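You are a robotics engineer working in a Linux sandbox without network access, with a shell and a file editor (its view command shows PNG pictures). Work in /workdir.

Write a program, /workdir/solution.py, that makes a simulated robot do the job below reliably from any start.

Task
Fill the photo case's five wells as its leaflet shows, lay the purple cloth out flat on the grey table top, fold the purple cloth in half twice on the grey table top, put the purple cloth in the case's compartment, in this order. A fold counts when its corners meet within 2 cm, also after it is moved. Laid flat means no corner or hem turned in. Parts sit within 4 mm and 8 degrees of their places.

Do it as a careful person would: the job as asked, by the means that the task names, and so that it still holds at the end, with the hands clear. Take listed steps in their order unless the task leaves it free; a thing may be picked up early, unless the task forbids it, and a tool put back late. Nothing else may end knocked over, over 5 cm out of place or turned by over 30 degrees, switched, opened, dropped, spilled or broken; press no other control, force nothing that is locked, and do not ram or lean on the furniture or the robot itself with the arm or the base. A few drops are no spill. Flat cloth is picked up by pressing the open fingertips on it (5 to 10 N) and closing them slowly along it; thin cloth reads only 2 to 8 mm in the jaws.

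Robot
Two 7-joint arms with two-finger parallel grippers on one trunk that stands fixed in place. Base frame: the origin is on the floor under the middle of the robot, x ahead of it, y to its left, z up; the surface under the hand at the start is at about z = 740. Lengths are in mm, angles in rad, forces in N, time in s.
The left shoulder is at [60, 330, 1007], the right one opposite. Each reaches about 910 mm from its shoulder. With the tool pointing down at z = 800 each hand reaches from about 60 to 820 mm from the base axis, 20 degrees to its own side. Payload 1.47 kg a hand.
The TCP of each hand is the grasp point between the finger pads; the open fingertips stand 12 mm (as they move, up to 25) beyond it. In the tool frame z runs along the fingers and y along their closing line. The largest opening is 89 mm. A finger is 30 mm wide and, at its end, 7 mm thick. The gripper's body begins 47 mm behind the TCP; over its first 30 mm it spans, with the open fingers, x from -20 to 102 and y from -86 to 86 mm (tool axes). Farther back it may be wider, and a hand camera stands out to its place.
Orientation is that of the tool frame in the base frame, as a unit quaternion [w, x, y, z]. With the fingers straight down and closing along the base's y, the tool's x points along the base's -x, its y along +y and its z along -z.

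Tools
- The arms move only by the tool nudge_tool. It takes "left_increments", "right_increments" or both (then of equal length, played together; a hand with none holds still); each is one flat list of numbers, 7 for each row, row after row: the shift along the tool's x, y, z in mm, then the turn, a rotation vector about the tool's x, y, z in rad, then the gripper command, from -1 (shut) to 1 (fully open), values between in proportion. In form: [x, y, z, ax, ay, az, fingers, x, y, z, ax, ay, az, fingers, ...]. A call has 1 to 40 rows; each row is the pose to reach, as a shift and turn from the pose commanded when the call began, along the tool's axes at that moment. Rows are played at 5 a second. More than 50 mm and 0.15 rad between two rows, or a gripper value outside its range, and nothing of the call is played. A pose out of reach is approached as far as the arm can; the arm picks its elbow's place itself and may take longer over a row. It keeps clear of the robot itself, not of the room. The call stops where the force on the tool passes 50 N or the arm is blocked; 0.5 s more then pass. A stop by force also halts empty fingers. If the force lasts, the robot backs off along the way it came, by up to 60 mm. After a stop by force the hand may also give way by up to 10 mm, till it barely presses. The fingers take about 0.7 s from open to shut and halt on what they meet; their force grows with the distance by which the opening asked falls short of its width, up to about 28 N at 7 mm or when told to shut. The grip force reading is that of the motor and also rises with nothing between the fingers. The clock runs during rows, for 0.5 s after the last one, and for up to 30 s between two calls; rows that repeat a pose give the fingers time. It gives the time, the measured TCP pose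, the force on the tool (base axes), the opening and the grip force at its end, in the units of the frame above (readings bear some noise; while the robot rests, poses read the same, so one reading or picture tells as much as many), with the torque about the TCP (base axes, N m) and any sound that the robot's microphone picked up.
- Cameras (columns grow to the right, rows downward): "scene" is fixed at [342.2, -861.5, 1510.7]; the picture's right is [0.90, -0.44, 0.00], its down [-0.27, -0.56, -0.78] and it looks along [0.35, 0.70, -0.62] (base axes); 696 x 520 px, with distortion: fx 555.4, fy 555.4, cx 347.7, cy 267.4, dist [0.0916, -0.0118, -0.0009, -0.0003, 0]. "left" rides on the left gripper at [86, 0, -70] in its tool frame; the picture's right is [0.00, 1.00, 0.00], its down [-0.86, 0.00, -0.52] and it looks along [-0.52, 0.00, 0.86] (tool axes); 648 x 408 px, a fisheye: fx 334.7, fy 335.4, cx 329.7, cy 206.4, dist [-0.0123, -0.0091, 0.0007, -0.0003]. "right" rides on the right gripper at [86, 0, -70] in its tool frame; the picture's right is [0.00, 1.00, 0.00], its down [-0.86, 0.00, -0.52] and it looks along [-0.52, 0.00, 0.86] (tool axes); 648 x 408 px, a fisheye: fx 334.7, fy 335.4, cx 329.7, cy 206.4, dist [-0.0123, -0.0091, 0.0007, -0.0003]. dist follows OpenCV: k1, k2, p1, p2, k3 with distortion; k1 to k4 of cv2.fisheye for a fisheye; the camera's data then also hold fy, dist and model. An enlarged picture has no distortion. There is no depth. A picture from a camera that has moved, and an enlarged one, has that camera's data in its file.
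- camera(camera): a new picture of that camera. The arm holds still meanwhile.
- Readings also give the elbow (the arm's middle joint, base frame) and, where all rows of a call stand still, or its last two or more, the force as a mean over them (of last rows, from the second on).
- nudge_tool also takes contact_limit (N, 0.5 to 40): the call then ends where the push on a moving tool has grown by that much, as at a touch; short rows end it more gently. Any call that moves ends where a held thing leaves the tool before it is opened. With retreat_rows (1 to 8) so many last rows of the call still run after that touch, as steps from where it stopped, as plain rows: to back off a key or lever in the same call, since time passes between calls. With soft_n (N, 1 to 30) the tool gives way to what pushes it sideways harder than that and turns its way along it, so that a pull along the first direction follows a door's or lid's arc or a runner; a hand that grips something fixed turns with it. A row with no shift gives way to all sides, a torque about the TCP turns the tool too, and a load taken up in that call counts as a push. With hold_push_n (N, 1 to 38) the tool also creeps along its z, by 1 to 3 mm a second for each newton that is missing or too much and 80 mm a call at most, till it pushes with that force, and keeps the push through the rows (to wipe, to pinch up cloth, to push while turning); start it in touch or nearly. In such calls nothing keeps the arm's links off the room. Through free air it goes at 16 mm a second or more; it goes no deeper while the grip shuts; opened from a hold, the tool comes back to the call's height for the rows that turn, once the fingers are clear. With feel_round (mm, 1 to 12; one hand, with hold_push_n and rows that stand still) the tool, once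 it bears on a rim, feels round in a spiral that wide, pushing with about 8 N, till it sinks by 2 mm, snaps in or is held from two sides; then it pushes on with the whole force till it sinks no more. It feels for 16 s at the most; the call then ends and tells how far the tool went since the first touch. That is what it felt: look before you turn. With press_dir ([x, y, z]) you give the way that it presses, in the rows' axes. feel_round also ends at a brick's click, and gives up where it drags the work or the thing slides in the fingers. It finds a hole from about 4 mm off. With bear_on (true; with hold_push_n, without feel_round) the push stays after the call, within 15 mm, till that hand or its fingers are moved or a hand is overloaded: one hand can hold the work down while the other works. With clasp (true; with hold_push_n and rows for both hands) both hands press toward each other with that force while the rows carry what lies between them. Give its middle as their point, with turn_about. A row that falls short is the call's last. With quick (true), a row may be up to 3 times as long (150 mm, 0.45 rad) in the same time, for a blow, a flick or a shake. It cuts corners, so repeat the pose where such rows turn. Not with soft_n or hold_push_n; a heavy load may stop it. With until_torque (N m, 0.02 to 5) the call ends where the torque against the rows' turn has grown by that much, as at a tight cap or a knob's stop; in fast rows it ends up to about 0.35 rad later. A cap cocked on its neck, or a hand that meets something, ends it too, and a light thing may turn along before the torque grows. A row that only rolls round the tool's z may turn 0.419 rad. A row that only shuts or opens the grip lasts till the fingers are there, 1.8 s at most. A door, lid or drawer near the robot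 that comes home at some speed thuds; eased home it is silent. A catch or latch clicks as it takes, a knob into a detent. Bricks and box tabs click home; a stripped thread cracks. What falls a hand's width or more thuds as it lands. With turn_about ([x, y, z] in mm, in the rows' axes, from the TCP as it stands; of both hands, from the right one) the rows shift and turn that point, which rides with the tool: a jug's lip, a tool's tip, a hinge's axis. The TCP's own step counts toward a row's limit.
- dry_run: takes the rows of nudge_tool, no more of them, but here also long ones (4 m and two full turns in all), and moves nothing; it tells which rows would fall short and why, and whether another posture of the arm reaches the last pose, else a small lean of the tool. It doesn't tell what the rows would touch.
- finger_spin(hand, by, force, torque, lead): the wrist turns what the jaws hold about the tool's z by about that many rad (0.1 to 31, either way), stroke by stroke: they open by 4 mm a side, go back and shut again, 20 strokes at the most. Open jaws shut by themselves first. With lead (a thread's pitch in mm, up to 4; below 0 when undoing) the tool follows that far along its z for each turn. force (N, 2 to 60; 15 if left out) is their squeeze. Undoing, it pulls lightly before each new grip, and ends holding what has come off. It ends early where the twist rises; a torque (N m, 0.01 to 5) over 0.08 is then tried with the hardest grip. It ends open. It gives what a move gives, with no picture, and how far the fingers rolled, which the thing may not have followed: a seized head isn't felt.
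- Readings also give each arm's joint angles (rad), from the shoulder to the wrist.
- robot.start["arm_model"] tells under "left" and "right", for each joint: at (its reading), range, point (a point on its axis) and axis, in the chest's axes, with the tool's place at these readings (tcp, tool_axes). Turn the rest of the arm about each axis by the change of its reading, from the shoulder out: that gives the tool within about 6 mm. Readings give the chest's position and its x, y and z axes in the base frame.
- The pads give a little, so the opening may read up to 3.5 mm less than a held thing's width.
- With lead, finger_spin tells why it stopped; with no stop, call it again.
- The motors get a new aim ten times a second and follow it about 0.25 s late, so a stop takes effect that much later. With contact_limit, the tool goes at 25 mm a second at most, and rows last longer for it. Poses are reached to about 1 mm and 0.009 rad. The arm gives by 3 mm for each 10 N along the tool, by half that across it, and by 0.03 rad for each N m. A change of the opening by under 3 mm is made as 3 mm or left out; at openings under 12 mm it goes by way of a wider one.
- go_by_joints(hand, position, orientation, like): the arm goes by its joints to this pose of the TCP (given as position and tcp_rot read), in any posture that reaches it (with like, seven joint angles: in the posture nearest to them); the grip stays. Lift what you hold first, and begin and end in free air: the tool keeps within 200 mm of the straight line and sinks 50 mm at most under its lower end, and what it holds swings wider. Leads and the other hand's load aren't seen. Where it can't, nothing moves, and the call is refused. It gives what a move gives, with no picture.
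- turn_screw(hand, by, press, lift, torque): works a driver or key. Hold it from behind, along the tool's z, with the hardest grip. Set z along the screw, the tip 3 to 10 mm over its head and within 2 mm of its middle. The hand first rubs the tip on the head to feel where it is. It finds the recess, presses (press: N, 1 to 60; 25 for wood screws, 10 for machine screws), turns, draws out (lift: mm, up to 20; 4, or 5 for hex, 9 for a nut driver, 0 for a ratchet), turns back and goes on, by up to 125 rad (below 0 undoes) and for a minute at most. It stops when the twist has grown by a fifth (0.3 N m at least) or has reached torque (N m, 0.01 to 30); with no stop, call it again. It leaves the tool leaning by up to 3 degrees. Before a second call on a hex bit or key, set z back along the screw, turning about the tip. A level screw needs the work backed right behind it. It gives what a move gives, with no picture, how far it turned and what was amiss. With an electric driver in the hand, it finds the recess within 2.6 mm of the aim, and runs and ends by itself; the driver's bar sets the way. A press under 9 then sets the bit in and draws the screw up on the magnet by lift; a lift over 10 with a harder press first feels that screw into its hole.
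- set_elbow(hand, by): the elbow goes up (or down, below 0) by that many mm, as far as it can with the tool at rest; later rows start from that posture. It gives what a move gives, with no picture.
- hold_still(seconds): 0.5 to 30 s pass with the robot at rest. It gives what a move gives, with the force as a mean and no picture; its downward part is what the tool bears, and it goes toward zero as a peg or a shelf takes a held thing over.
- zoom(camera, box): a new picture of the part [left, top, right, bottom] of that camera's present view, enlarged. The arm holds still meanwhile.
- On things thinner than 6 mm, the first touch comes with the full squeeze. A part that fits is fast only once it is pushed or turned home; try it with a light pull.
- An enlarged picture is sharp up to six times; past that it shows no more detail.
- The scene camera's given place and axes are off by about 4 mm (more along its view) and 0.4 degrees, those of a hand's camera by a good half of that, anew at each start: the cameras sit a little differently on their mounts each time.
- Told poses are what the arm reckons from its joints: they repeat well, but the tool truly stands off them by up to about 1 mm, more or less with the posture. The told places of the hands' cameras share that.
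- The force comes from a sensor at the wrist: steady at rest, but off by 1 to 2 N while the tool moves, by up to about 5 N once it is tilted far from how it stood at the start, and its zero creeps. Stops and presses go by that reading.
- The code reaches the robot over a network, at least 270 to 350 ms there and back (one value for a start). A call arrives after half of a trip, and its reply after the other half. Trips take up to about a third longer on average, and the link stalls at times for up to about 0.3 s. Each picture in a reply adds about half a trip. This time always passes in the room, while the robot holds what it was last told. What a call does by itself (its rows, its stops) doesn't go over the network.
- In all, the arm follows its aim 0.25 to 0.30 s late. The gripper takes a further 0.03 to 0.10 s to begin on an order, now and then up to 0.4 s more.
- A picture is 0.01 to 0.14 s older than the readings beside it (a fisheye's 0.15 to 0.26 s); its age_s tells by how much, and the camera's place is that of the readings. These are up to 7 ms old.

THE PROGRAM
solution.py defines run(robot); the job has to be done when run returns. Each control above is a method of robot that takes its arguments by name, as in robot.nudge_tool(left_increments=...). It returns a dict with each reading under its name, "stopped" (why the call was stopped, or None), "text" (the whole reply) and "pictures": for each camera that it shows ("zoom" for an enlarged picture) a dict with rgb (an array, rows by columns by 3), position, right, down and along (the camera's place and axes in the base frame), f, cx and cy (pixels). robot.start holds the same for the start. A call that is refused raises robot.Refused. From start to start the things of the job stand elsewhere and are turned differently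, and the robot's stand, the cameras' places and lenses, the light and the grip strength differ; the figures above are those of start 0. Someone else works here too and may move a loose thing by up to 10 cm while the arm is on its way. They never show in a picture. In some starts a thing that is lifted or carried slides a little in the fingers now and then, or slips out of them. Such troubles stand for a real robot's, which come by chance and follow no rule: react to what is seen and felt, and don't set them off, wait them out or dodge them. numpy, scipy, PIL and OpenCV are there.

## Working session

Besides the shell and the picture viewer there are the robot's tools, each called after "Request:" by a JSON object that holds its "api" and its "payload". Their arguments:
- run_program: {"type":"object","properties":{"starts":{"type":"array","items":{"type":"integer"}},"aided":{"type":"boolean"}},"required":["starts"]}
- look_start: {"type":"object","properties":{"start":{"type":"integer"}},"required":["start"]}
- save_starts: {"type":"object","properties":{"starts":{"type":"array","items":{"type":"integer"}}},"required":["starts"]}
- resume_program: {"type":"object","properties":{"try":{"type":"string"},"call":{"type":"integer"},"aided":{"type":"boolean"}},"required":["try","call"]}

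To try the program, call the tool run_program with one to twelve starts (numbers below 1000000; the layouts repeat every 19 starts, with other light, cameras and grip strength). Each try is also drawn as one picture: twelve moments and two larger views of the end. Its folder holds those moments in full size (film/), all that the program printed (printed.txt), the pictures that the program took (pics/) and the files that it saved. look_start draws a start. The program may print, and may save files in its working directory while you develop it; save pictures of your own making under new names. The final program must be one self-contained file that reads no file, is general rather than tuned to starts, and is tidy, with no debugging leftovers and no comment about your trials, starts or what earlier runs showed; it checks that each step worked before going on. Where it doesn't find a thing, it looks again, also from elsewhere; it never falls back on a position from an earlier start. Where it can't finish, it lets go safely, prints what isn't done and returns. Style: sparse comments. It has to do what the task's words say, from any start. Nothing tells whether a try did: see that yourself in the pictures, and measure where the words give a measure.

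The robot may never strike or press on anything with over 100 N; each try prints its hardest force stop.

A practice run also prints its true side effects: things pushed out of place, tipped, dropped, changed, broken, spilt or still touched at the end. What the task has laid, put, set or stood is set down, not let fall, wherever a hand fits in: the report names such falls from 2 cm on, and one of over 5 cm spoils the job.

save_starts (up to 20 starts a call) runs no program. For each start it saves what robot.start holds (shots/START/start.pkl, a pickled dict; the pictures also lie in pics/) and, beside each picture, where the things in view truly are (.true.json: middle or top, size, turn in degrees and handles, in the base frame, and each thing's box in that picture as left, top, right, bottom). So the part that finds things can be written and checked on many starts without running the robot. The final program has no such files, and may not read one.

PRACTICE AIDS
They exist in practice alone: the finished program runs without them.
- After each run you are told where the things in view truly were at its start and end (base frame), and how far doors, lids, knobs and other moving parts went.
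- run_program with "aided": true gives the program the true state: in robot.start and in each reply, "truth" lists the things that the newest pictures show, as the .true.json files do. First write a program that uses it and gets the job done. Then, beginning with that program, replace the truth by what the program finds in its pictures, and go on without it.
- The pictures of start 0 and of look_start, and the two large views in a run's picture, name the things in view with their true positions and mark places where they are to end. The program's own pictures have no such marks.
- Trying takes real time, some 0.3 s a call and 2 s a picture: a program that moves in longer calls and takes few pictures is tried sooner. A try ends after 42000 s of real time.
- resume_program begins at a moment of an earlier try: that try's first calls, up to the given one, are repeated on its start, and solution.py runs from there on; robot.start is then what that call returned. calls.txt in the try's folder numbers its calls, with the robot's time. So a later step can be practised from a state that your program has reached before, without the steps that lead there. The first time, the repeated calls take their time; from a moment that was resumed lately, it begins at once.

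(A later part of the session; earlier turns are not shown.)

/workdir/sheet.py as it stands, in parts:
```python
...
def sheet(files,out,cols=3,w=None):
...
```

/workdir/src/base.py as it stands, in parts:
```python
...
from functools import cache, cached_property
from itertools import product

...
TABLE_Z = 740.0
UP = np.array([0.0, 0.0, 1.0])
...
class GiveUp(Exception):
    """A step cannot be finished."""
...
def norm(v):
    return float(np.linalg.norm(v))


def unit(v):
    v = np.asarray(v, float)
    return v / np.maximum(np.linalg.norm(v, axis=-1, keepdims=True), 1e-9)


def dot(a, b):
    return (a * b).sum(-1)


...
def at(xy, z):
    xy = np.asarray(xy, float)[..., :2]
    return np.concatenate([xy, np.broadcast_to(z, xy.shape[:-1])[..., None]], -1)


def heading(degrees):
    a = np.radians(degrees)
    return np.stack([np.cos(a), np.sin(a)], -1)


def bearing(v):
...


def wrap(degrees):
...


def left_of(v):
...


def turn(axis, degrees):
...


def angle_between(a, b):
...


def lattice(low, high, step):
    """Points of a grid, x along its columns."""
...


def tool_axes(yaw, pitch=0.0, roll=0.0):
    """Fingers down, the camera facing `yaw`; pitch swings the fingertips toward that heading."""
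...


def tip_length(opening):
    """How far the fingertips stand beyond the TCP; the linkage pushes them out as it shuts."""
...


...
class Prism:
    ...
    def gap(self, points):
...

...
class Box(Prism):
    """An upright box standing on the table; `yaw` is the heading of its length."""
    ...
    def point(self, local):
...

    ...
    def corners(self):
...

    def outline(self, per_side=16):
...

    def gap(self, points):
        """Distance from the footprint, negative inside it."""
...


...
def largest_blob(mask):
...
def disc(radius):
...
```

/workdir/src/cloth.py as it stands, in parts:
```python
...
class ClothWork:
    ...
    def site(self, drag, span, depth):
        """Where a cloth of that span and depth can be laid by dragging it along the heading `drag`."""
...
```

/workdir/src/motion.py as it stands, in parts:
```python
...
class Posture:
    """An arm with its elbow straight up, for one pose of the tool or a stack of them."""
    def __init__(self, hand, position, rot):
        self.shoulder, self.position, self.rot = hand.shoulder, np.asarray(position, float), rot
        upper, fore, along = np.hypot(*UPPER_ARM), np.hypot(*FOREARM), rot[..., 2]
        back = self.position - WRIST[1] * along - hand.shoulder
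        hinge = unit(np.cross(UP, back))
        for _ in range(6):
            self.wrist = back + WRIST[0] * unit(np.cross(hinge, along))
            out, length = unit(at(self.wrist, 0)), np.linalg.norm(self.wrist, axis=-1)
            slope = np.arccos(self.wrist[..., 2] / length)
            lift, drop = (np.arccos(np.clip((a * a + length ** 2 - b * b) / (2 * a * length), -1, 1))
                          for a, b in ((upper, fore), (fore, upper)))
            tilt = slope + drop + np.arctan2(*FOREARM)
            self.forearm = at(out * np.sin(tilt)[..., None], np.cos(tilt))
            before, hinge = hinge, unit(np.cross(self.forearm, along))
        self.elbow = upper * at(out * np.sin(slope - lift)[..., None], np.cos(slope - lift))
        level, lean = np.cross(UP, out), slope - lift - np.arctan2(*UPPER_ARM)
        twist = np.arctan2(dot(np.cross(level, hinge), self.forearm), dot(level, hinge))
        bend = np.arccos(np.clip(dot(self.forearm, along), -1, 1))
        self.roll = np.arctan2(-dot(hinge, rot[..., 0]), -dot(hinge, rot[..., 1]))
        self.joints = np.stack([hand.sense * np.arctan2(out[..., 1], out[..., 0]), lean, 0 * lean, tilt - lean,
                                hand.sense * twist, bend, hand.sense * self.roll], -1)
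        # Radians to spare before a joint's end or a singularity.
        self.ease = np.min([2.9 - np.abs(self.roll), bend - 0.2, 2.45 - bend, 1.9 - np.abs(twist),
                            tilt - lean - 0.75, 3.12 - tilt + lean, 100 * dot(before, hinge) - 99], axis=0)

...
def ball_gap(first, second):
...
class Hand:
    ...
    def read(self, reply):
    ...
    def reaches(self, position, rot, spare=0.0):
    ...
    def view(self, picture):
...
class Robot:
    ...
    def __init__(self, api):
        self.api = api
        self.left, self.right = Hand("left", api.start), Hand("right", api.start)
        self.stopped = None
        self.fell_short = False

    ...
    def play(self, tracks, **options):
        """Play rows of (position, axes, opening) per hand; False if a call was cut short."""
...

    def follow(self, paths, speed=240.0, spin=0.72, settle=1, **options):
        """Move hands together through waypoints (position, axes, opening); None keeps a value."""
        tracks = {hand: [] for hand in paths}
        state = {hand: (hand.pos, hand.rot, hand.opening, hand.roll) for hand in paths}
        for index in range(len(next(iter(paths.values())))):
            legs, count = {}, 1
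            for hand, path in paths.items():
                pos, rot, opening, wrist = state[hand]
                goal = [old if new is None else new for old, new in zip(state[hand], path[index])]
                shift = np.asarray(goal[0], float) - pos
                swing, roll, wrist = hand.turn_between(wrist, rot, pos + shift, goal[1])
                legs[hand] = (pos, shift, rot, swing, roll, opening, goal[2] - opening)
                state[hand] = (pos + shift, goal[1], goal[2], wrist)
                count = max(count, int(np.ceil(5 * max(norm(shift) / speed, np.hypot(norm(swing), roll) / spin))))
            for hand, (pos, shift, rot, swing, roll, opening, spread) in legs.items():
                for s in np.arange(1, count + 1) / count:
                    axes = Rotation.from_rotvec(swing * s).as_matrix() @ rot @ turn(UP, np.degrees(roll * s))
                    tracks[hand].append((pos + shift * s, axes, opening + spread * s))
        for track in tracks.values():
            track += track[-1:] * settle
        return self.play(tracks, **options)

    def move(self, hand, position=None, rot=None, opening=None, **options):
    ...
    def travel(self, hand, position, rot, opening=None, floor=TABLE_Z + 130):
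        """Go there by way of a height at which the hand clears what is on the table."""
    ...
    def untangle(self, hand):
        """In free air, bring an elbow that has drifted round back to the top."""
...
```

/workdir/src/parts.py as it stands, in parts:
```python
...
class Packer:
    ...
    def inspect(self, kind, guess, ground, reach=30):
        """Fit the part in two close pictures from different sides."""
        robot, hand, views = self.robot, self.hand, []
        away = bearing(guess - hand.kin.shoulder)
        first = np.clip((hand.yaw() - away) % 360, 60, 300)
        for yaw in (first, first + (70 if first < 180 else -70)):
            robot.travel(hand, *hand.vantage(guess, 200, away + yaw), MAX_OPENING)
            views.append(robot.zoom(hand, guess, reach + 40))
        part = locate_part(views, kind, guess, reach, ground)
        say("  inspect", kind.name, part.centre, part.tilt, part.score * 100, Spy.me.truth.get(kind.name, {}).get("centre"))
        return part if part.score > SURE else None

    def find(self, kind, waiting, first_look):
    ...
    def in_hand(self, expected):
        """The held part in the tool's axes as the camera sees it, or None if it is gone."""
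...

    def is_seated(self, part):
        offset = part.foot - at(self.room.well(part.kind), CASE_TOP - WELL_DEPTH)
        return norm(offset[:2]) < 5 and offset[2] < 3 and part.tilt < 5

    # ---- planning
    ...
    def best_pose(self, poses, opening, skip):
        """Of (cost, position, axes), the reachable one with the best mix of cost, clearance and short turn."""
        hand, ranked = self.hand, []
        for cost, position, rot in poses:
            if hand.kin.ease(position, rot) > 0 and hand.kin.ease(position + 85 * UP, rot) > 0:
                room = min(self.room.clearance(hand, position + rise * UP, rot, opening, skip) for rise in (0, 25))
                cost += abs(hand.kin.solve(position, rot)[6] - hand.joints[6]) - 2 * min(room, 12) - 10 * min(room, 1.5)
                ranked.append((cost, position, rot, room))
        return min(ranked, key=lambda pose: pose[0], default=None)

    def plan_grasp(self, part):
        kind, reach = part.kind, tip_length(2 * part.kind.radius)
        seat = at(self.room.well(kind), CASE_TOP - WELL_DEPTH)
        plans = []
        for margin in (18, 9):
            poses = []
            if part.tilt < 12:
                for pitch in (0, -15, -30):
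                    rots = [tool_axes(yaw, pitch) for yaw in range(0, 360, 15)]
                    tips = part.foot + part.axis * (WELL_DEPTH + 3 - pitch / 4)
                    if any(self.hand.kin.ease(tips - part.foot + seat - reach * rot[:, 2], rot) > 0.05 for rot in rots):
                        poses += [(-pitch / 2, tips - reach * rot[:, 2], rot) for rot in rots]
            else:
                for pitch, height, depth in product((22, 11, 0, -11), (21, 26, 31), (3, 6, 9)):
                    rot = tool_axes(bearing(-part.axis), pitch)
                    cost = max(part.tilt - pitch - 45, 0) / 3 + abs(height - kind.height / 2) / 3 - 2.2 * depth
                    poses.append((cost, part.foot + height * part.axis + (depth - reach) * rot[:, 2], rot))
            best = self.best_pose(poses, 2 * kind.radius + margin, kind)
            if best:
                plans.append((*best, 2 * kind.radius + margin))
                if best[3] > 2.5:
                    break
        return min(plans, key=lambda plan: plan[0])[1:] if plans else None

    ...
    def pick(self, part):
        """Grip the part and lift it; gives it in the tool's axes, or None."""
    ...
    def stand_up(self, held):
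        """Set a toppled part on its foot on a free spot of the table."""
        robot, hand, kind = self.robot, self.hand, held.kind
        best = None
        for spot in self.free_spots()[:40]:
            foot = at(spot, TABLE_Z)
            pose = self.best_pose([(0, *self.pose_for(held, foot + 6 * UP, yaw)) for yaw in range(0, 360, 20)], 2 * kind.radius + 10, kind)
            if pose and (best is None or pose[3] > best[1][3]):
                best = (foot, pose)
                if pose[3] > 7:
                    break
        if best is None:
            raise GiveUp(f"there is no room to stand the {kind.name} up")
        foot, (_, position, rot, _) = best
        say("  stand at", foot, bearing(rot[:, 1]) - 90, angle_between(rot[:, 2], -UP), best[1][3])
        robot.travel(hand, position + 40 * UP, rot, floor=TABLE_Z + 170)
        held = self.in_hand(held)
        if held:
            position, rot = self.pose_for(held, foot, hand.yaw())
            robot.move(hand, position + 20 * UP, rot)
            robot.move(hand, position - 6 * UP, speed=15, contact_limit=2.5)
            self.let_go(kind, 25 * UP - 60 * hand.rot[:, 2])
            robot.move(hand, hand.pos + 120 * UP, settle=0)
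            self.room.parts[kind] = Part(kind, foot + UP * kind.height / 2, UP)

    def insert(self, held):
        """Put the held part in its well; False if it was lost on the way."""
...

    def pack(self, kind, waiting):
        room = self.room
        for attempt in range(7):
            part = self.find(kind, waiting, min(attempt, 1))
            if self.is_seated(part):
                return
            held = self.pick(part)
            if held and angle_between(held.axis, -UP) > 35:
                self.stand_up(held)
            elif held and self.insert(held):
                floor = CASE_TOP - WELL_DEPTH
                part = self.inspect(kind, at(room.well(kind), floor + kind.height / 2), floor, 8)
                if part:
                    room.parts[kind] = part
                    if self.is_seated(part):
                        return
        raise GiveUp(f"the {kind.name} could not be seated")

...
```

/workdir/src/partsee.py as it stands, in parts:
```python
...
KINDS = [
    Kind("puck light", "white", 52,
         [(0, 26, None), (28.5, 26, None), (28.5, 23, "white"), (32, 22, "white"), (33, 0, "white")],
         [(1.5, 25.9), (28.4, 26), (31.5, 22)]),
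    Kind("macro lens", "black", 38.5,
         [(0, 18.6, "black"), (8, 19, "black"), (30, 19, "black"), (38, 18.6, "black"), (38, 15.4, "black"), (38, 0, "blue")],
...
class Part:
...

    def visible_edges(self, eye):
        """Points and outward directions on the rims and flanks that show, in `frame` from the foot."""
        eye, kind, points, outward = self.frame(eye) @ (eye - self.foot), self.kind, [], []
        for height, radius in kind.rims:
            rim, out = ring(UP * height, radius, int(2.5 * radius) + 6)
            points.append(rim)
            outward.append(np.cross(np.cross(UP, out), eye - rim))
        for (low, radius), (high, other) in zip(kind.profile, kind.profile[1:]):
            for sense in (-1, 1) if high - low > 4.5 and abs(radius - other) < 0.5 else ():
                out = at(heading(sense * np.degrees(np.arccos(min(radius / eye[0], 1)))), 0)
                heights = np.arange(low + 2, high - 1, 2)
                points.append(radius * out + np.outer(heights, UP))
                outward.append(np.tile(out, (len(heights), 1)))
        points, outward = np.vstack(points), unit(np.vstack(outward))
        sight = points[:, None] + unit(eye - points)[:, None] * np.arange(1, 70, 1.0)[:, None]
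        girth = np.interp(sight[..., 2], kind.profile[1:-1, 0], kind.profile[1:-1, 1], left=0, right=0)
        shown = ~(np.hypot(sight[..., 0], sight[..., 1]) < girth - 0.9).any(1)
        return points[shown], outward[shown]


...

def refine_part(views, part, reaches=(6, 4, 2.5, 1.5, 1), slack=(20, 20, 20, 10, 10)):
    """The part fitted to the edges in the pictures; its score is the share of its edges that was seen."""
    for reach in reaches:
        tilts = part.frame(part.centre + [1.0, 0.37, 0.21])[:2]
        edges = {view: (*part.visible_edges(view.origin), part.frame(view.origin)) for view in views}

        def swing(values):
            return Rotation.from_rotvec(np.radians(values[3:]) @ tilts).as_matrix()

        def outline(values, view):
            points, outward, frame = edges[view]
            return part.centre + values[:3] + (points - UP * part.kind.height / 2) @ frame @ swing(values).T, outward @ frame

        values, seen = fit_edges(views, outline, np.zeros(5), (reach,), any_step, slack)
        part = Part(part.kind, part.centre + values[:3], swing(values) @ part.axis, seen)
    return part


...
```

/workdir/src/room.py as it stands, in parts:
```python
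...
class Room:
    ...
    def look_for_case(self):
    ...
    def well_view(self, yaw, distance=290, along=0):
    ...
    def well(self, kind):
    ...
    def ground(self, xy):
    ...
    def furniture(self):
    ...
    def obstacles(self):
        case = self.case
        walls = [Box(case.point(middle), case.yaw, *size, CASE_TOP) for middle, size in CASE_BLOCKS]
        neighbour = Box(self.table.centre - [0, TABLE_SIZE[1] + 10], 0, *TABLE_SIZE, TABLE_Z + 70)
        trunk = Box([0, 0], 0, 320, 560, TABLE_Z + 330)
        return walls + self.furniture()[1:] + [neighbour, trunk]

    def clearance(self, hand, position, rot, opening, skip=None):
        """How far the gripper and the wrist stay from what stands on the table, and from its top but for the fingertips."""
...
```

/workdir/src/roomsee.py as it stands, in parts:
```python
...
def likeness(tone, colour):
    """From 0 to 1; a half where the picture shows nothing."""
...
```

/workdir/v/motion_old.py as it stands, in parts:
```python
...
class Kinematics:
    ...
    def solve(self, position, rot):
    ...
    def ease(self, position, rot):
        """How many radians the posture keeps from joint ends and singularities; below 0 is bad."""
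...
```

View /workdir/v/a.png

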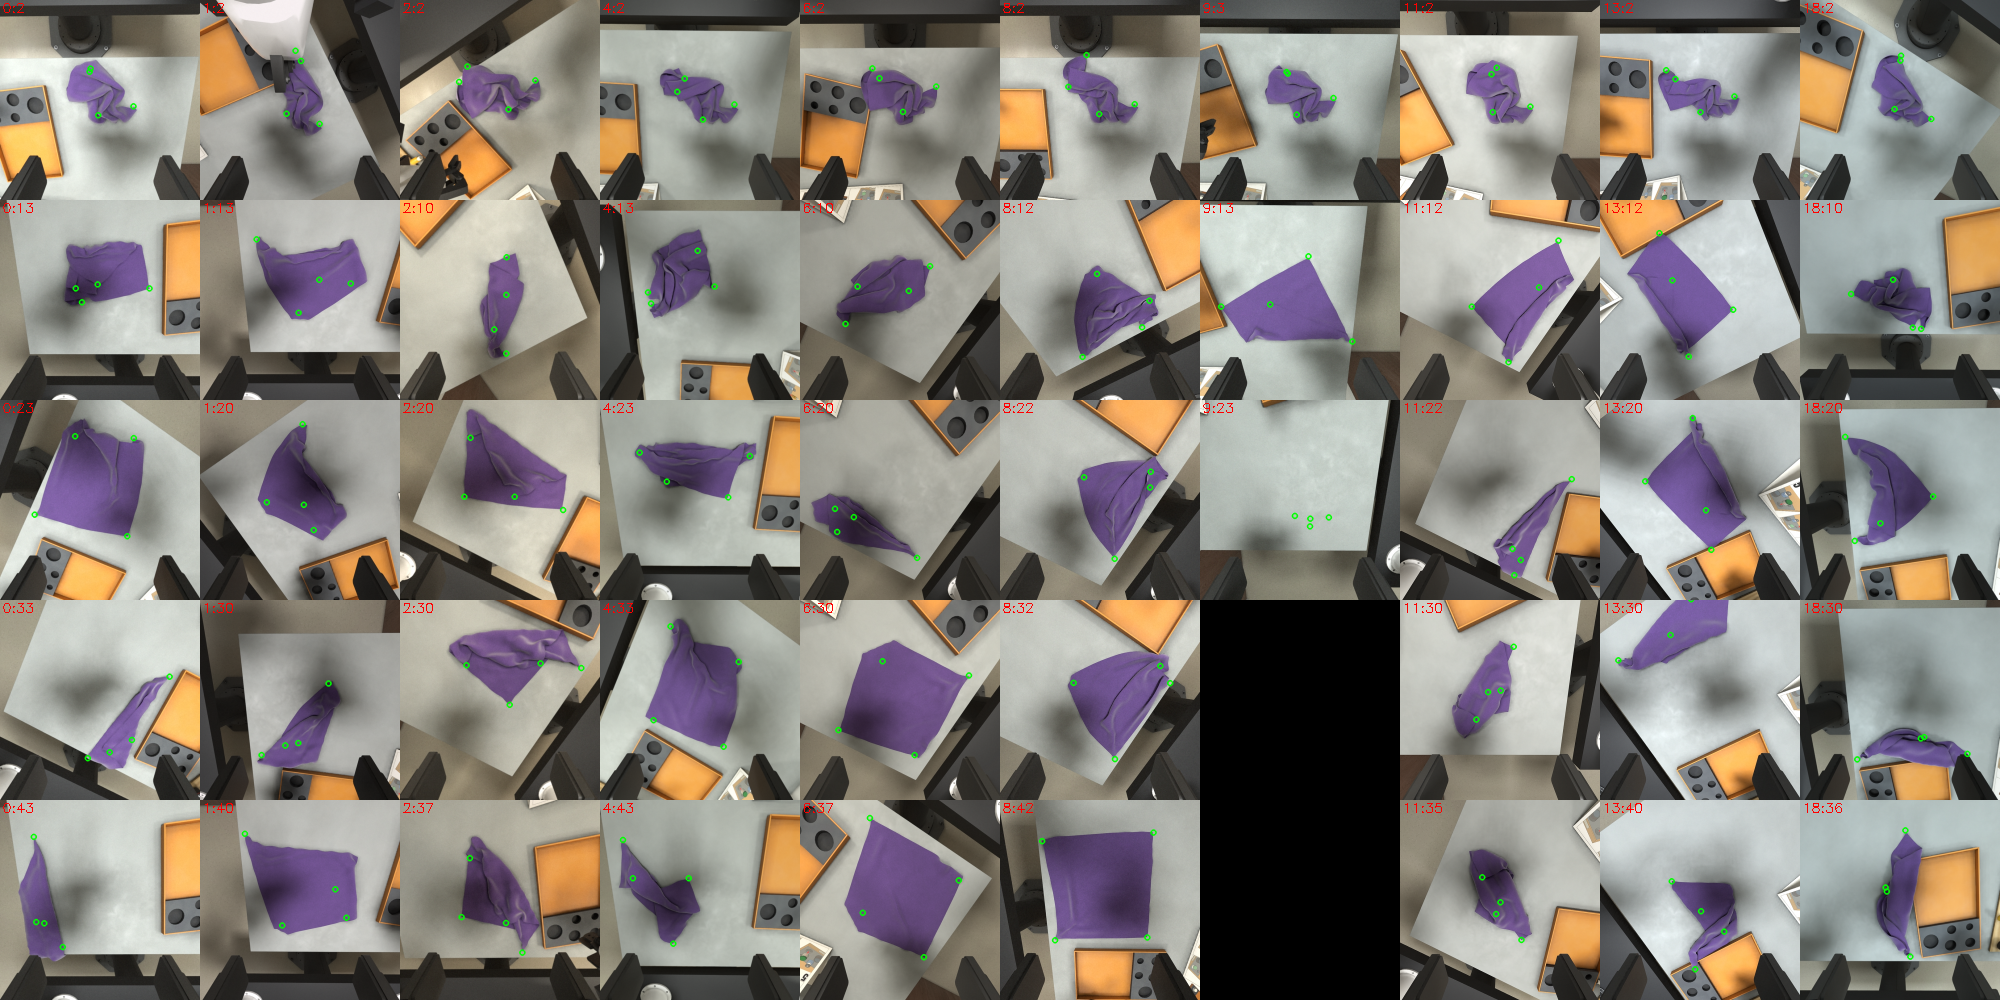

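```bash
cd /workdir; cp src/cloth.py v/cloth_old.py; cp src/clothsee.py v/clothsee_old.py
python - <<'E'
import re
def sub(f,a,b,n=1):
    s=open(f).read(); assert a in s,(f,a); open(f,'w').write(s.replace(a,b) if n==0 else s.replace(a,b,n))
P='src/parts.py'
sub(P,'hand.kin.shoulder','hand.shoulder',0)
sub(P,'''            if hand.kin.ease(position, rot) > 0 and hand.kin.ease(position + 85 * UP, rot) > 0:
''','''            if hand.reaches(position, rot) and hand.reaches(position + 85 * UP, rot):
''')
sub(P,'abs(hand.kin.solve(position, rot)[6] - hand.joints[6])','abs(Posture(hand, position, rot).roll - hand.roll)')
sub(P,'self.hand.kin.ease(tips - part.foot + seat - reach * rot[:, 2], rot) > 0.05 for','self.hand.reaches(tips - part.foot + seat - reach * rot[:, 2], rot, 0.01) for')
sub(P,'''product((22, 11, 0, -11), (21, 26, 31), (3, 6, 9)):
                    rot = tool_axes(bearing(-part.axis), pitch)
                    cost = max(part.tilt - pitch - 45, 0) / 3 + abs(height - kind.height / 2) / 3 - 2.2 * depth
''','''product((44, 33, 22, 11, 0, -11), (21, 26, 31), (0, 3, 6, 9)):
                    rot, slant = tool_axes(bearing(-part.axis), pitch), part.tilt - pitch
                    cost = max(slant - 45, 0) / 3 + 3 * max(slant - 69, 0) + abs(height - kind.height / 2) / 3 - 2.2 * depth
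''')
sub(P,'''    def is_seated(self, part):
        offset = part.foot - at(self.room.well(part.kind), CASE_TOP - WELL_DEPTH)
        return norm(offset[:2]) < 5 and offset[2] < 3 and part.tilt < 5
''','''    def unseated(self, kinds):
        """Those of the kinds that two pictures of the wells do not show in their places."""
        room, missing = self.room, []
        first = np.clip((self.hand.yaw() - bearing(self.hand.pos - self.hand.shoulder)) % 360, 60, 300)
        views = [room.well_view(yaw) for yaw in (first, first + (90 if first < 180 else -90))]
        for kind in kinds:
            seated = Part(kind, at(room.well(kind), CASE_TOP - WELL_DEPTH + kind.height / 2), UP)
            seen = refine_part(views, seated, (4, 2.5, 1.5), (20, 20, 20, 0.3, 0.3), WELL_DEPTH + 2)
            say("  seated?", kind.name, seen.centre - seated.centre, seen.tilt, seen.score * 100)
            room.parts[kind] = seated
            if seen.score < 0.4 or norm(seen.centre - seated.centre) > 3.5 or seen.tilt > 6:
                missing.append(kind)
                del room.parts[kind]
        return missing
''')
sub(P,'''        robot.travel(hand, position + 40 * UP, rot, floor=TABLE_Z + 170)
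        held = self.in_hand(held)
''','''        robot.travel(hand, position + 110 * UP, rot, floor=TABLE_Z + 170)
        robot.untangle(hand)
        robot.move(hand, position + 40 * UP, rot, speed=25, contact_limit=8)
        held = self.in_hand(held)
''')
sub(P,'''            robot.move(hand, hand.pos + 120 * UP, settle=0)
''','''            robot.move(hand, hand.pos + 120 * UP, settle=0)
''')
s=open(P).read(); i=s.index('    def pack(self')
s=s[:i]+'''    def pack(self, kind, waiting, first_look):
        for attempt in range(6):
            held = self.pick(self.find(kind, waiting, min(first_look + attempt, 1)))
            if held and angle_between(held.axis, -UP) > 35:
                self.stand_up(held)
            elif held and self.insert(held):
                return
        raise GiveUp(f"the {kind.name} could not be put in its well")

    def amiss(self, kinds):
        if not self.unseated(kinds):
            return []
        self.room.look_for_case()
        return self.unseated(kinds)

    def fill(self, waiting):
        for count in range(10):
            if not waiting:
                return
            kind, *later = waiting
            self.pack(kind, waiting, count + len(waiting) != len(KINDS))
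            waiting = self.amiss([other for other in KINDS if other not in later]) + later
        raise GiveUp("the parts do not stay in their wells")
'''
open(P,'w').write(s)
Q='src/partsee.py'
sub(Q,'def visible_edges(self, eye):','def visible_edges(self, eye, sunk):')
sub(Q,'< girth - 0.9).any(1)\n','< girth - 0.9).any(1) & (points[:, 2] >= sunk)\n')
sub(Q,'slack=(20, 20, 20, 10, 10)):','slack=(20, 20, 20, 10, 10), sunk=0.0):')
sub(Q,'part.visible_edges(view.origin)','part.visible_edges(view.origin, sunk)')
R='src/room.py'
sub(R,'''        trunk = Box([0, 0], 0, 320, 560, TABLE_Z + 330)
        return walls + self.furniture()[1:] + [neighbour, trunk]
''','''        stand = [Box(hand.shoulder, 0, 150, 150, hand.shoulder[2] + 80) for hand in self.robot.hands]
        return walls + self.furniture()[1:] + stand + [neighbour, Box([0, 0], 0, 380, 940, TABLE_Z + 20)]
''')
M='src/motion.py'
sub(M,'''        self.left, self.right = Hand("left", api.start), Hand("right", api.start)
''','''        self.left, self.right = self.hands = Hand("left", api.start), Hand("right", api.start)
''')
sub(M,'''    def follow(self, paths, speed=240.0, spin=0.72, settle=1, **options):
        """Move hands together through waypoints (position, axes, opening); None keeps a value."""
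''','''    def rows(self, paths, speed=240.0, spin=0.72):
        """Rows that take hands together through waypoints (position, axes, opening); None keeps a value."""
''')
sub(M,'''        for track in tracks.values():
            track += track[-1:] * settle
        return self.play(tracks, **options)
''','''        return tracks

    def follow(self, paths, speed=240.0, settle=1, **options):
        return self.play({hand: track + track[-1:] * settle for hand, track in self.rows(paths, speed).items()}, **options)

    def rearrange(self, goals):
        """Take both hands to their goals, together or in the order that keeps the arms apart."""
        def nearest(paths):
            balls = [[Posture(hand, *row[:2]).balls for row in track] for hand, track in self.rows(paths).items()]
            return round(min(30, *map(ball_gap, *balls)) / 3)

        stay = (None, None, None)
        orders = [{hand: [goals[hand]] for hand in self.hands}]
        orders += [{first: [goals[first], stay], second: [stay, goals[second]]} for first, second in (self.hands, self.hands[::-1])]
        return self.follow(max(orders, key=nearest))
''')
E
cat > src/clothsee.py <<'E'


# ---------------------------------------------------------------- seeing the cloth

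CLOTH_SIDE = 340.0


def fit_line(points):
    middle = points.mean(0)
    return middle, np.linalg.svd(points - middle, full_matrices=False)[2][0]


def crossing(first, second):
    steps = np.linalg.lstsq(np.array([first[1], -second[1]]).T, second[0] - first[0], rcond=None)[0]
    return first[0] + steps[0] * first[1]


class Tip:
    """A point of the cloth's outline that juts out; `flaw` is near 0 for a crisp right angle."""

    def __init__(self, outline, index):
        self.index = index
        around = np.take(outline, np.arange(index - 35, index + 36), axis=0, mode="wrap")
        lines = fit_line(around[:26]), fit_line(around[-26:])
        self.sides = [line[1] * np.sign(line[1] @ (line[0] - outline[index])) for line in lines]
        self.angle = angle_between(*self.sides)
        self.xy = around[27 + np.argmin(around[27:44] @ sum(self.sides))]
        self.blunt = min(norm(crossing(*lines) - self.xy), 40.0)
        self.corner = crossing(*lines) if self.blunt < 12 else self.xy
        self.flaw = max(self.blunt - 4, 0) / 10 + min(max(abs(self.angle - 90) - 6, 0) / 15, 3)


class Silhouette:
    """The cloth as seen from above, on the plane at height z; its outline runs counter-clockwise in 2 mm steps."""

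    def __init__(self, view, middle, z):
        grid = lattice(middle - 340, middle + 340, 1)
        self.low, self.z = grid[0, 0], z
        purple = np.uint8(likeness(view.tone(at(grid, z)), "purple") > 0.7)
        self.mask = np.uint8(ndimage.binary_fill_holes(largest_blob(cv2.morphologyEx(purple, cv2.MORPH_CLOSE, disc(3)))))
        self.share = self.mask.sum() / CLOTH_SIDE ** 2
        if self.share < 0.03:
            return
        self.centre = grid[self.mask > 0].mean(0)
        self.depths = cv2.distanceTransform(self.mask, cv2.DIST_L2, 5) - cv2.distanceTransform(1 - self.mask, cv2.DIST_L2, 5)
        contour = max(cv2.findContours(self.mask, cv2.RETR_EXTERNAL, cv2.CHAIN_APPROX_NONE)[0], key=len)
        contour = ndimage.gaussian_filter1d(contour[:, 0] + self.low, 1.0, axis=0, mode="wrap")
        length = np.r_[0, np.cumsum(np.linalg.norm(np.diff(contour, axis=0), axis=1))]
        self.outline = np.stack([np.interp(np.arange(length[-1], 0, -2.0), length, column) for column in contour.T], -1)
        back, ahead = (np.roll(self.outline, k, 0) - self.outline for k in (20, -20))
        inner = np.arctan2(ahead[:, 0] * back[:, 1] - ahead[:, 1] * back[:, 0], dot(ahead, back)) % (2 * np.pi)
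        sharpest = inner == ndimage.minimum_filter1d(inner, 41, mode="wrap")
        self.tips = [Tip(self.outline, i) for i in np.flatnonzero(sharpest & (inner < np.radians(145)))]

    def depth(self, points):
        """How far inside the outline the points lie."""
        column, row = np.moveaxis(np.clip(np.round(np.asarray(points)[..., :2] - self.low).astype(int), 0, 679), -1, 0)
        return self.depths[row, column]

    def bulge(self, first, second):
        """How far the outline stands out from the straight line from one tip to the other, along that way."""
        arc = np.roll(self.outline, -first.index, 0)[:(second.index - first.index) % len(self.outline)]
        return (first.corner - arc) @ left_of(unit(second.corner - first.corner))

    def edges(self):
        """Each side as its two tips, if the cloth has four corners."""
        return list(zip(self.tips, self.tips[1:] + self.tips[:1])) if len(self.tips) == 4 else []

    def inside_middle(self, edge, inset):
        """The point that far in from the middle of an edge."""
        first, second = edge
        bulge = self.bulge(first, second)
        inset -= np.median(bulge[len(bulge) // 2 - 12:len(bulge) // 2 + 12])
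        return (first.corner + second.corner) / 2 + inset * left_of(unit(second.corner - first.corner))

    def matches(self, view, xy):
        """Whether the picture still shows this outline round that point."""
        grid = lattice(xy[:2] - 130, xy[:2] + 130, 3)
        tone, depth = view.tone(at(grid, self.z)), self.depth(grid)
        telling = np.isfinite(tone[..., 0]) & (np.abs(depth) > 8) & (np.abs(depth) < 22)
        wrong = ((likeness(tone, "purple") > 0.5) != (depth > 0)) & telling
        say("  match", wrong.sum(), telling.sum())
        return wrong.sum() <= 0.1 * telling.sum()


def length_of(edge):
    return norm(edge[1].corner - edge[0].corner)


def facing(edge):
    return bearing(edge[1].corner - edge[0].corner) - 90
E
cat > src/clothplan.py <<'E'


# ---------------------------------------------------------------- planning the cloth's ways

LEANS = np.array([(0, 90), *product((10, 20, 32, 45, 58), range(0, 360, 30))])
LEAN_AXES = np.array([turn(at(heading(way), 0), angle) @ tool_axes(0) for angle, way in LEANS])
BOTH_TIPS_LEVEL = (LEANS[:, 1] % 180 == 90) & (LEANS[:, 0] < 40)
HOVER = 70.0


def excess(value, scale):
    return (np.maximum(value, 0) / scale) ** 2


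class Grasp:
    """One pinch, or two side by side, by which the cloth is drawn along the heading `ahead`."""

    def __init__(self, ahead, opening, hands, spots, flips):
        self.ahead, self.opening, self.hands, self.flips = ahead, opening, hands, flips
        self.start = [(tip, closing + flip) for (tip, closing), flip in zip(spots, flips)]
        tips = np.array([tip[:2] for tip, _ in spots])
        self.middle, self.span = tips.mean(0), norm(tips[0] - tips[-1])
        self.sides = tuple(np.sign((tips - self.middle) @ heading(ahead + 90)))

    def frame(self, middle, ahead, height, span):
        """Each hand's fingertip point and yaw."""
        return [(at(middle + side * span / 2 * heading(ahead + 90), TABLE_Z + height), ahead + flip)
                for side, flip in zip(self.sides, self.flips)]


class Sheet:
    """Cloth that hangs by `hang` from pinches `span` apart, and is laid by drawing it over the table."""

    def __init__(self, span, hang, run_up, end_height):
        self.span, self.hang, self.run_up, self.end_height = span, hang, run_up, end_height
        self.run, self.top = hang + run_up, hang + 22

    def carry(self, grasp, middle, ahead, end, goal, span):
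        swing = wrap(goal - ahead)
        steps = np.linspace(0, 1, int(abs(swing) / 25) + 2)[1:]
        return [grasp.frame(middle + s * (end - self.run * heading(goal) - middle), ahead + s * swing, self.top, span) for s in steps]

    def lay(self, grasp, end, goal):
        profile = ((self.run - 48, self.hang - 23, 4), (self.hang - 30, self.hang - 35, 4), (36, 36, 1), (0, self.end_height, 0))
        return [grasp.frame(end - back * heading(goal), goal, height, self.span - slack) for back, height, slack in profile]


class Planner:
    def __init__(self, robot, room):
        self.robot, self.room = robot, room

    def grasps(self, ahead, opening, spots):
        """Every way to give the spots (place, closing direction) to the hands."""
        spots = [(at(xy, self.room.ground(xy)), closing) for xy, closing in spots]
        if max(self.room.table.gap(tip) for tip, _ in spots) > -8:
            return []
        return [Grasp(ahead, opening, hands, spots, flips) for hands in permutations(self.robot.hands, len(spots))
                for flips in product((90, -90), repeat=len(spots))]

    def leans(self, hand, tip, yaw, opening, before):
        """The cheapest postures that put the fingertips there and follow on from the one before."""
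        rots = turn(UP, yaw) @ LEAN_AXES
        positions = tip + 14 * np.abs(rots[:, 2:, 0]) * UP - tip_length(opening) * rots[..., 2]
        stack = Posture(hand, positions, rots)
        good, costs = stack.ease > 0, excess(LEANS[:, 0], 65) + excess(0.15 - stack.ease, 0.4)
        if tip[2] < TABLE_Z + 30:
            good &= BOTH_TIPS_LEVEL & hand.reaches(positions + HOVER * UP, rots)
            costs += LEANS[:, 0] / 40
        if before:
            good &= np.abs(stack.roll - before.roll) < 2.2
            costs += 2 * (1 - rots[..., 2] @ before.rot[:, 2])
        for k in sorted(np.flatnonzero(good), key=costs.__getitem__)[:24]:
            if self.room.clearance(hand, positions[k] + 6 * UP, rots[k], opening) > 4:
                yield costs[k], Posture(hand, positions[k], rots[k])

    def steer(self, grasp, frames, holding=False):
        """The cost of passing the frames and each hand's poses on the way, or None."""
        total, route = 0.0, {hand: [] for hand in grasp.hands}
        postures = [Posture(hand, hand.pos, hand.rot) if holding else None for hand in grasp.hands]
        for frame in frames:
            for breadth in (1, 16):
                choices = [list(islice(self.leans(hand, tip, yaw, grasp.opening, before), breadth))
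                           for hand, (tip, yaw), before in zip(grasp.hands, frame, postures)]
                ranked = sorted(product(*choices), key=lambda pair: sum(cost for cost, _ in pair))
                best = next((pair for pair in ranked if len(pair) == 1 or ball_gap(pair[0][1].balls, pair[1][1].balls) > 4), None)
                if best:
                    break
            else:
                return None
            total, postures = total + sum(cost for cost, _ in best), [posture for _, posture in best]
            for hand, posture in zip(grasp.hands, postures):
                route[hand].append((posture.position, posture.rot, None))
        return total, route

    def sites(self, sheet, grasp, lure):
        """For each heading, the best places for the pinches to end: (cost, middle, heading)."""
        room, found = self.room, []
        grid = lattice((230, -250), (860, 480), 5)[:, ::3].reshape(-1, 2)
        for goal in range(0, 360, 15):
            ahead, across = heading(goal), heading(goal + 90)
            if sum(side * across @ unit(hand.shoulder[:2]) for hand, side in zip(grasp.hands, grasp.sides)) < -0.8:
                continue
            lying, swept = (Box((16 - back) / 2 * ahead, goal, back + 16, max(sheet.span + 42, 170))
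                            for back in (sheet.hang + 16, sheet.run))
            ends = grid[room.table.gap(grid[:, None] + lying.corners()).max(1) < 12]
            spare = [np.min([thing.gap(ends[:, None] + box.outline(4)).min(1) for thing in room.furniture()]
                            + [box.gap(room.case.corners() - ends[:, None]).min(1)], axis=0) for box in (lying, swept)]
            costs = (excess(room.table.gap(ends[:, None] + lying.corners()).max(1) + 22, 18)
                     + excess(32 - spare[0], 22) + excess(8 - spare[0], 4) + excess(15 - spare[1], 30)
                     + excess(room.table.gap(ends - sheet.run * ahead) + 20, 70)
                     + lure(ends + lying.centre, goal))
            for hand, side in zip(grasp.hands, grasp.sides):
                for back, reach, scale in ((0, 680, 70), (sheet.run, 700 - 0.3 * sheet.top, 140)):
                    distance = np.linalg.norm(ends + side * sheet.span / 2 * across - back * ahead - hand.shoulder[:2], axis=1)
                    costs += excess(distance - reach, scale) + excess(255 - distance, 40)
            for _ in range(2 if len(ends) else 0):
                best = costs.argmin()
                found.append((costs[best], ends[best], goal))
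                costs[np.linalg.norm(ends - ends[best], axis=1) < 45] = np.inf
        return [site for site in found if site[0] < 40]

    def best_way(self, grasps, sheet, lure, frames, holding=False):
        """Of the grasps (cost, grasp) and all sites, the cheapest that the arms can do: (grasp, end, heading, route)."""
        sites, ranked = {}, []
        for cost, grasp in grasps:
            first = (0,) if holding else self.steer(grasp, [grasp.start])
            if first:
                key = frozenset(zip(grasp.hands, grasp.sides))
                if key not in sites:
                    sites[key] = self.sites(sheet, grasp, lure)
                ranked += [(cost + first[0] + price + excess(abs(wrap(goal - grasp.ahead)), 90), grasp, end, goal)
                           for price, end, goal in sites[key]]
        best, solved = (np.inf, None), 0
        for cost, grasp, end, goal in sorted(ranked, key=lambda way: way[0])[:200]:
            if cost > best[0] or solved > 14:
                break
            steered = self.steer(grasp, frames(grasp, end, goal), holding)
            if steered:
                best, solved = min(best, (cost + steered[0], (grasp, end, goal, steered[1])), key=lambda way: way[0]), solved + 1
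        if best[1]:
            say("  way", best[0], [(h.side[0], t.round().tolist()[:2], round(y)) for h, (t, y) in zip(best[1][0].hands, best[1][0].start)], round(best[1][0].ahead), "->", best[1][1], best[1][2], [[round(angle_between(p[1][:, 2], -UP)) for p in r] for r in best[1][3].values()])
        return best[1]
E
sed -i 's/^from itertools import product/from itertools import islice, permutations, product/' src/base.py
echo "base motion roomsee partsee room parts clothsee clothplan cloth" > src/ORDER
grep -h -B1 "span" runs/007_start8/log.txt | cut -c1-330; grep hold_push runs/023*/log.txt | cut -c1-300
```

```text
[7] {left: 23, right: 23, contact_limit: 3.5} real=24.5/147 t=21.5 L[730.4,279.1,1097.2] F[-0.5,-2.6,-0.4] w2.5 q[0.3,0.4,-0.4,1.2,0.2,1.2,-0.8] R[726.1,-2.4,1099.6] F[0.3,2.1,-0.9] w5.2 q[0.8,0.6,-0.5,1.0,0.4,1.0,-0.5] !! ["stopped in row 8 (left hand): the force on the tool changed by as much as was asked; the commanded pose n
  span 266.6
--
[17] {left: 19, right: 19, contact_limit: 3.5} real=20.1/378 t=52.9 L[733.7,292.3,1095.0] F[-0.2,-1.7,-0.2] w2.5 q[0.3,0.5,-0.4,1.2,0.2,1.2,-0.8] R[728.5,-18.1,1093.9] F[0.2,1.5,-0.7] w6.0 q[0.8,0.6,-0.6,1.1,0.4,1.0,-0.5] !! ["stopped in row 6 (left hand): the force on the tool changed by as much as was asked; the commanded pose
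  span 296.2
--
[27] {left: 16, right: 16, contact_limit: 3.5} real=15.0/593 t=83.8 L[731.2,300.9,1098.1] F[-0.1,-2.2,-0.8] w2.8 q[0.3,0.5,-0.4,1.2,0.2,1.2,-0.9] R[728.5,-25.5,1096.4] F[0.3,2.2,-0.6] w4.0 q[0.8,0.6,-0.5,1.1,0.4,1.0,-0.5] !! ["stopped in row 5 (right hand): the force on the tool changed by as much as was asked; the commanded pos
  span 312.6
--
[37] {left: 19, right: 19, contact_limit: 3.5} real=11.5/785 t=119.9 L[731.3,279.9,1098.6] F[-0.1,-0.6,0.0] w1.5 q[-0.4,0.5,0.7,1.2,-0.4,1.2,2.6] R[726.4,-3.8,1098.8] F[0.1,0.9,-0.8] w2.5 q[0.6,0.6,-0.3,1.0,0.2,1.0,-0.4] !! ["stopped in row 4 (right hand): the force on the tool changed by as much as was asked; the commanded pose
  span 269.4
[3] {left: 7, right: 7, hold_push_n: 8} real=66.7/78 t=144.9 L[484.1,295.1,765.7] F[-1.4,0.3,8.1] w5.5 q[-0.6,0.3,0.6,2.4,-0.4,0.5,2.0] R[495.4,10.2,765.9] F[-0.5,-0.2,7.8] w4.5 q[0.9,0.6,-0.3,1.9,0.2,0.7,-1.1]
```

```bash
cd /workdir; cat src/ORDER; wc -l src/*.py; grep -n "kin\." src/*.py | grep -v "^src/cloth.py"; grep -n "def " src/motion.py src/parts.py src/clothplan.py | cut -c1-130; cat runs/023*/log.txt | sed -n 1,12p | cut -c1-260
```

```text
base motion roomsee partsee room parts clothsee clothplan cloth
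  251 src/base.py
  221 src/cloth.py
  142 src/clothplan.py
   91 src/clothsee.py
  218 src/motion.py
  235 src/parts.py
  165 src/partsee.py
  117 src/room.py
  214 src/roomsee.py
 1654 total
src/motion.py:13:    def __init__(self, hand, position, rot):
src/motion.py:39:    def balls(self):
src/motion.py:47:def ball_gap(first, second):
src/motion.py:52:    def __init__(self, side, start):
src/motion.py:61:    def read(self, reply):
src/motion.py:71:    def reaches(self, position, rot, spare=0.0):
src/motion.py:74:    def viewpoint(self):
src/motion.py:80:    def view(self, picture):
src/motion.py:83:    def yaw(self):
src/motion.py:86:    def vantage(self, target, distance, yaw, pitch=0, off=22):
src/motion.py:96:    def turn_between(self, roll_now, rot_from, position, rot_to):
src/motion.py:110:    def __init__(self, api):
src/motion.py:116:    def other(self, hand):
src/motion.py:119:    def note(self, reply):
src/motion.py:125:    def play(self, tracks, **options):
src/motion.py:148:    def rows(self, paths, speed=240.0, spin=0.72):
src/motion.py:168:    def follow(self, paths, speed=240.0, settle=1, **options):
src/motion.py:171:    def rearrange(self, goals):
src/motion.py:173:        def nearest(paths):
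src/motion.py:182:    def move(self, hand, position=None, rot=None, opening=None, **options):
src/motion.py:185:    def travel(self, hand, position, rot, opening=None, floor=TABLE_Z + 130):
src/motion.py:192:    def untangle(self, hand):
src/motion.py:201:    def grip(self, hands, opening, rows=1, settle=1, **options):
src/motion.py:206:    def look(self, hand=None):
src/motion.py:211:    def zoom(self, hand, centre, radius):
src/parts.py:10:    def __init__(self, robot, room):
src/parts.py:15:    def inspect(self, kind, guess, ground, reach=30):
src/parts.py:27:    def find(self, kind, waiting, first_look):
src/parts.py:40:    def in_hand(self, expected):
src/parts.py:57:    def unseated(self, kinds):
src/parts.py:74:    def pose_for(self, held, foot, yaw):
src/parts.py:80:    def best_pose(self, poses, opening, skip):
src/parts.py:90:    def plan_grasp(self, part):
src/parts.py:114:    def free_spots(self):
src/parts.py:126:    def pick(self, part):
src/parts.py:149:    def let_go(self, kind, back):
src/parts.py:153:    def stand_up(self, held):
src/parts.py:180:    def insert(self, held):
src/parts.py:213:    def pack(self, kind, waiting, first_look):
src/parts.py:222:    def amiss(self, kinds):
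src/parts.py:228:    def fill(self, waiting):
src/clothplan.py:11:def excess(value, scale):
src/clothplan.py:18:    def __init__(self, ahead, opening, hands, spots, flips):
src/clothplan.py:25:    def frame(self, middle, ahead, height, span):
src/clothplan.py:34:    def __init__(self, span, hang, run_up, end_height):
src/clothplan.py:38:    def carry(self, grasp, middle, ahead, end, goal, span):
src/clothplan.py:43:    def lay(self, grasp, end, goal):
src/clothplan.py:49:    def __init__(self, robot, room):
src/clothplan.py:52:    def grasps(self, ahead, opening, spots):
src/clothplan.py:60:    def leans(self, hand, tip, yaw, opening, before):
src/clothplan.py:76:    def steer(self, grasp, frames, holding=False):
src/clothplan.py:95:    def sites(self, sheet, grasp, lure):
src/clothplan.py:122:    def best_way(self, grasps, sheet, lure, frames, holding=False):
VARIANT dict(w=46,b=22,off=0)
   cloth {'centre': [492.0, 153.0, 742.0], 'top_z': 753.0, 'own_corners': [[324.0, -17.0, 745.0], [312.0, 305.0, 741.0], [651.0, 328.0, 741.0], [664.0, -9.0, 741.0]], 'lies_open': 0.95}
[1] {left: 8, right: 8} real=4.3/4 t=134.7 L[481.9,293.6,833.4] F[-0.2,-0.2,-0.9] w46.0 q[-0.6,0.1,0.7,2.4,-0.1,0.7,1.8] R[493.4,9.3,833.3] F[0.4,0.0,0.0] w46.5 q[1.0,0.4,-0.3,1.9,0.2,0.8,-1.1]
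[2] {left: 7, right: 7} real=7.4/12 t=136.9 L[482.6,295.0,764.5] F[-1.4,0.6,4.4] w46.0 q[-0.6,0.3,0.6,2.4,-0.4,0.5,2.0] R[493.6,8.9,764.7] F[-0.2,-0.8,2.8] w46.8 q[0.9,0.6,-0.3,1.9,0.2,0.7,-1.1]
[3] {left: 7, right: 7, hold_push_n: 8} real=66.7/78 t=144.9 L[484.1,295.1,765.7] F[-1.4,0.3,8.1] w5.5 q[-0.6,0.3,0.6,2.4,-0.4,0.5,2.0] R[495.4,10.2,765.9] F[-0.5,-0.2,7.8] w4.5 q[0.9,0.6,-0.3,1.9,0.2,0.7,-1.1]
[4] zoom {camera: left, box: [194.0, 127.0, 466.0, 395.0]} real=5.3/84
[5] zoom {camera: right, box: [194.0, 127.0, 466.0, 395.0]} real=6.7/90
   cloth {'centre': [493.0, 154.0, 742.0], 'top_z': 763.0, 'own_corners': [[347.0, -24.0, 742.0], [333.0, 315.0, 741.0], [634.0, 329.0, 741.0], [647.0, -10.0, 741.0]], 'lies_open': 0.87}
[6] {left: 15, right: 15} real=44.8/135 t=149.8 L[331.6,289.4,933.0] F[-0.1,0.1,-0.2] w2.0 q[-0.4,-0.8,0.5,2.7,0.4,1.2,1.4] R[341.8,3.0,930.6] F[0.2,0.2,-0.5] w2.0 q[1.1,-0.1,-0.2,2.2,-0.0,1.0,-0.7]
   cloth {'centre': [335.0, 149.0, 830.0], 'top_z': 925.0, 'own_corners': [[339.0, -23.0, 750.0], [326.0, 311.0, 757.0], [325.0, 316.0, 757.0], [340.0, -16.0, 752.0]], 'lies_open': 0.1}
[7] camera {camera: left} real=5.6/141
[8] camera {camera: scene} real=6.1/147
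```

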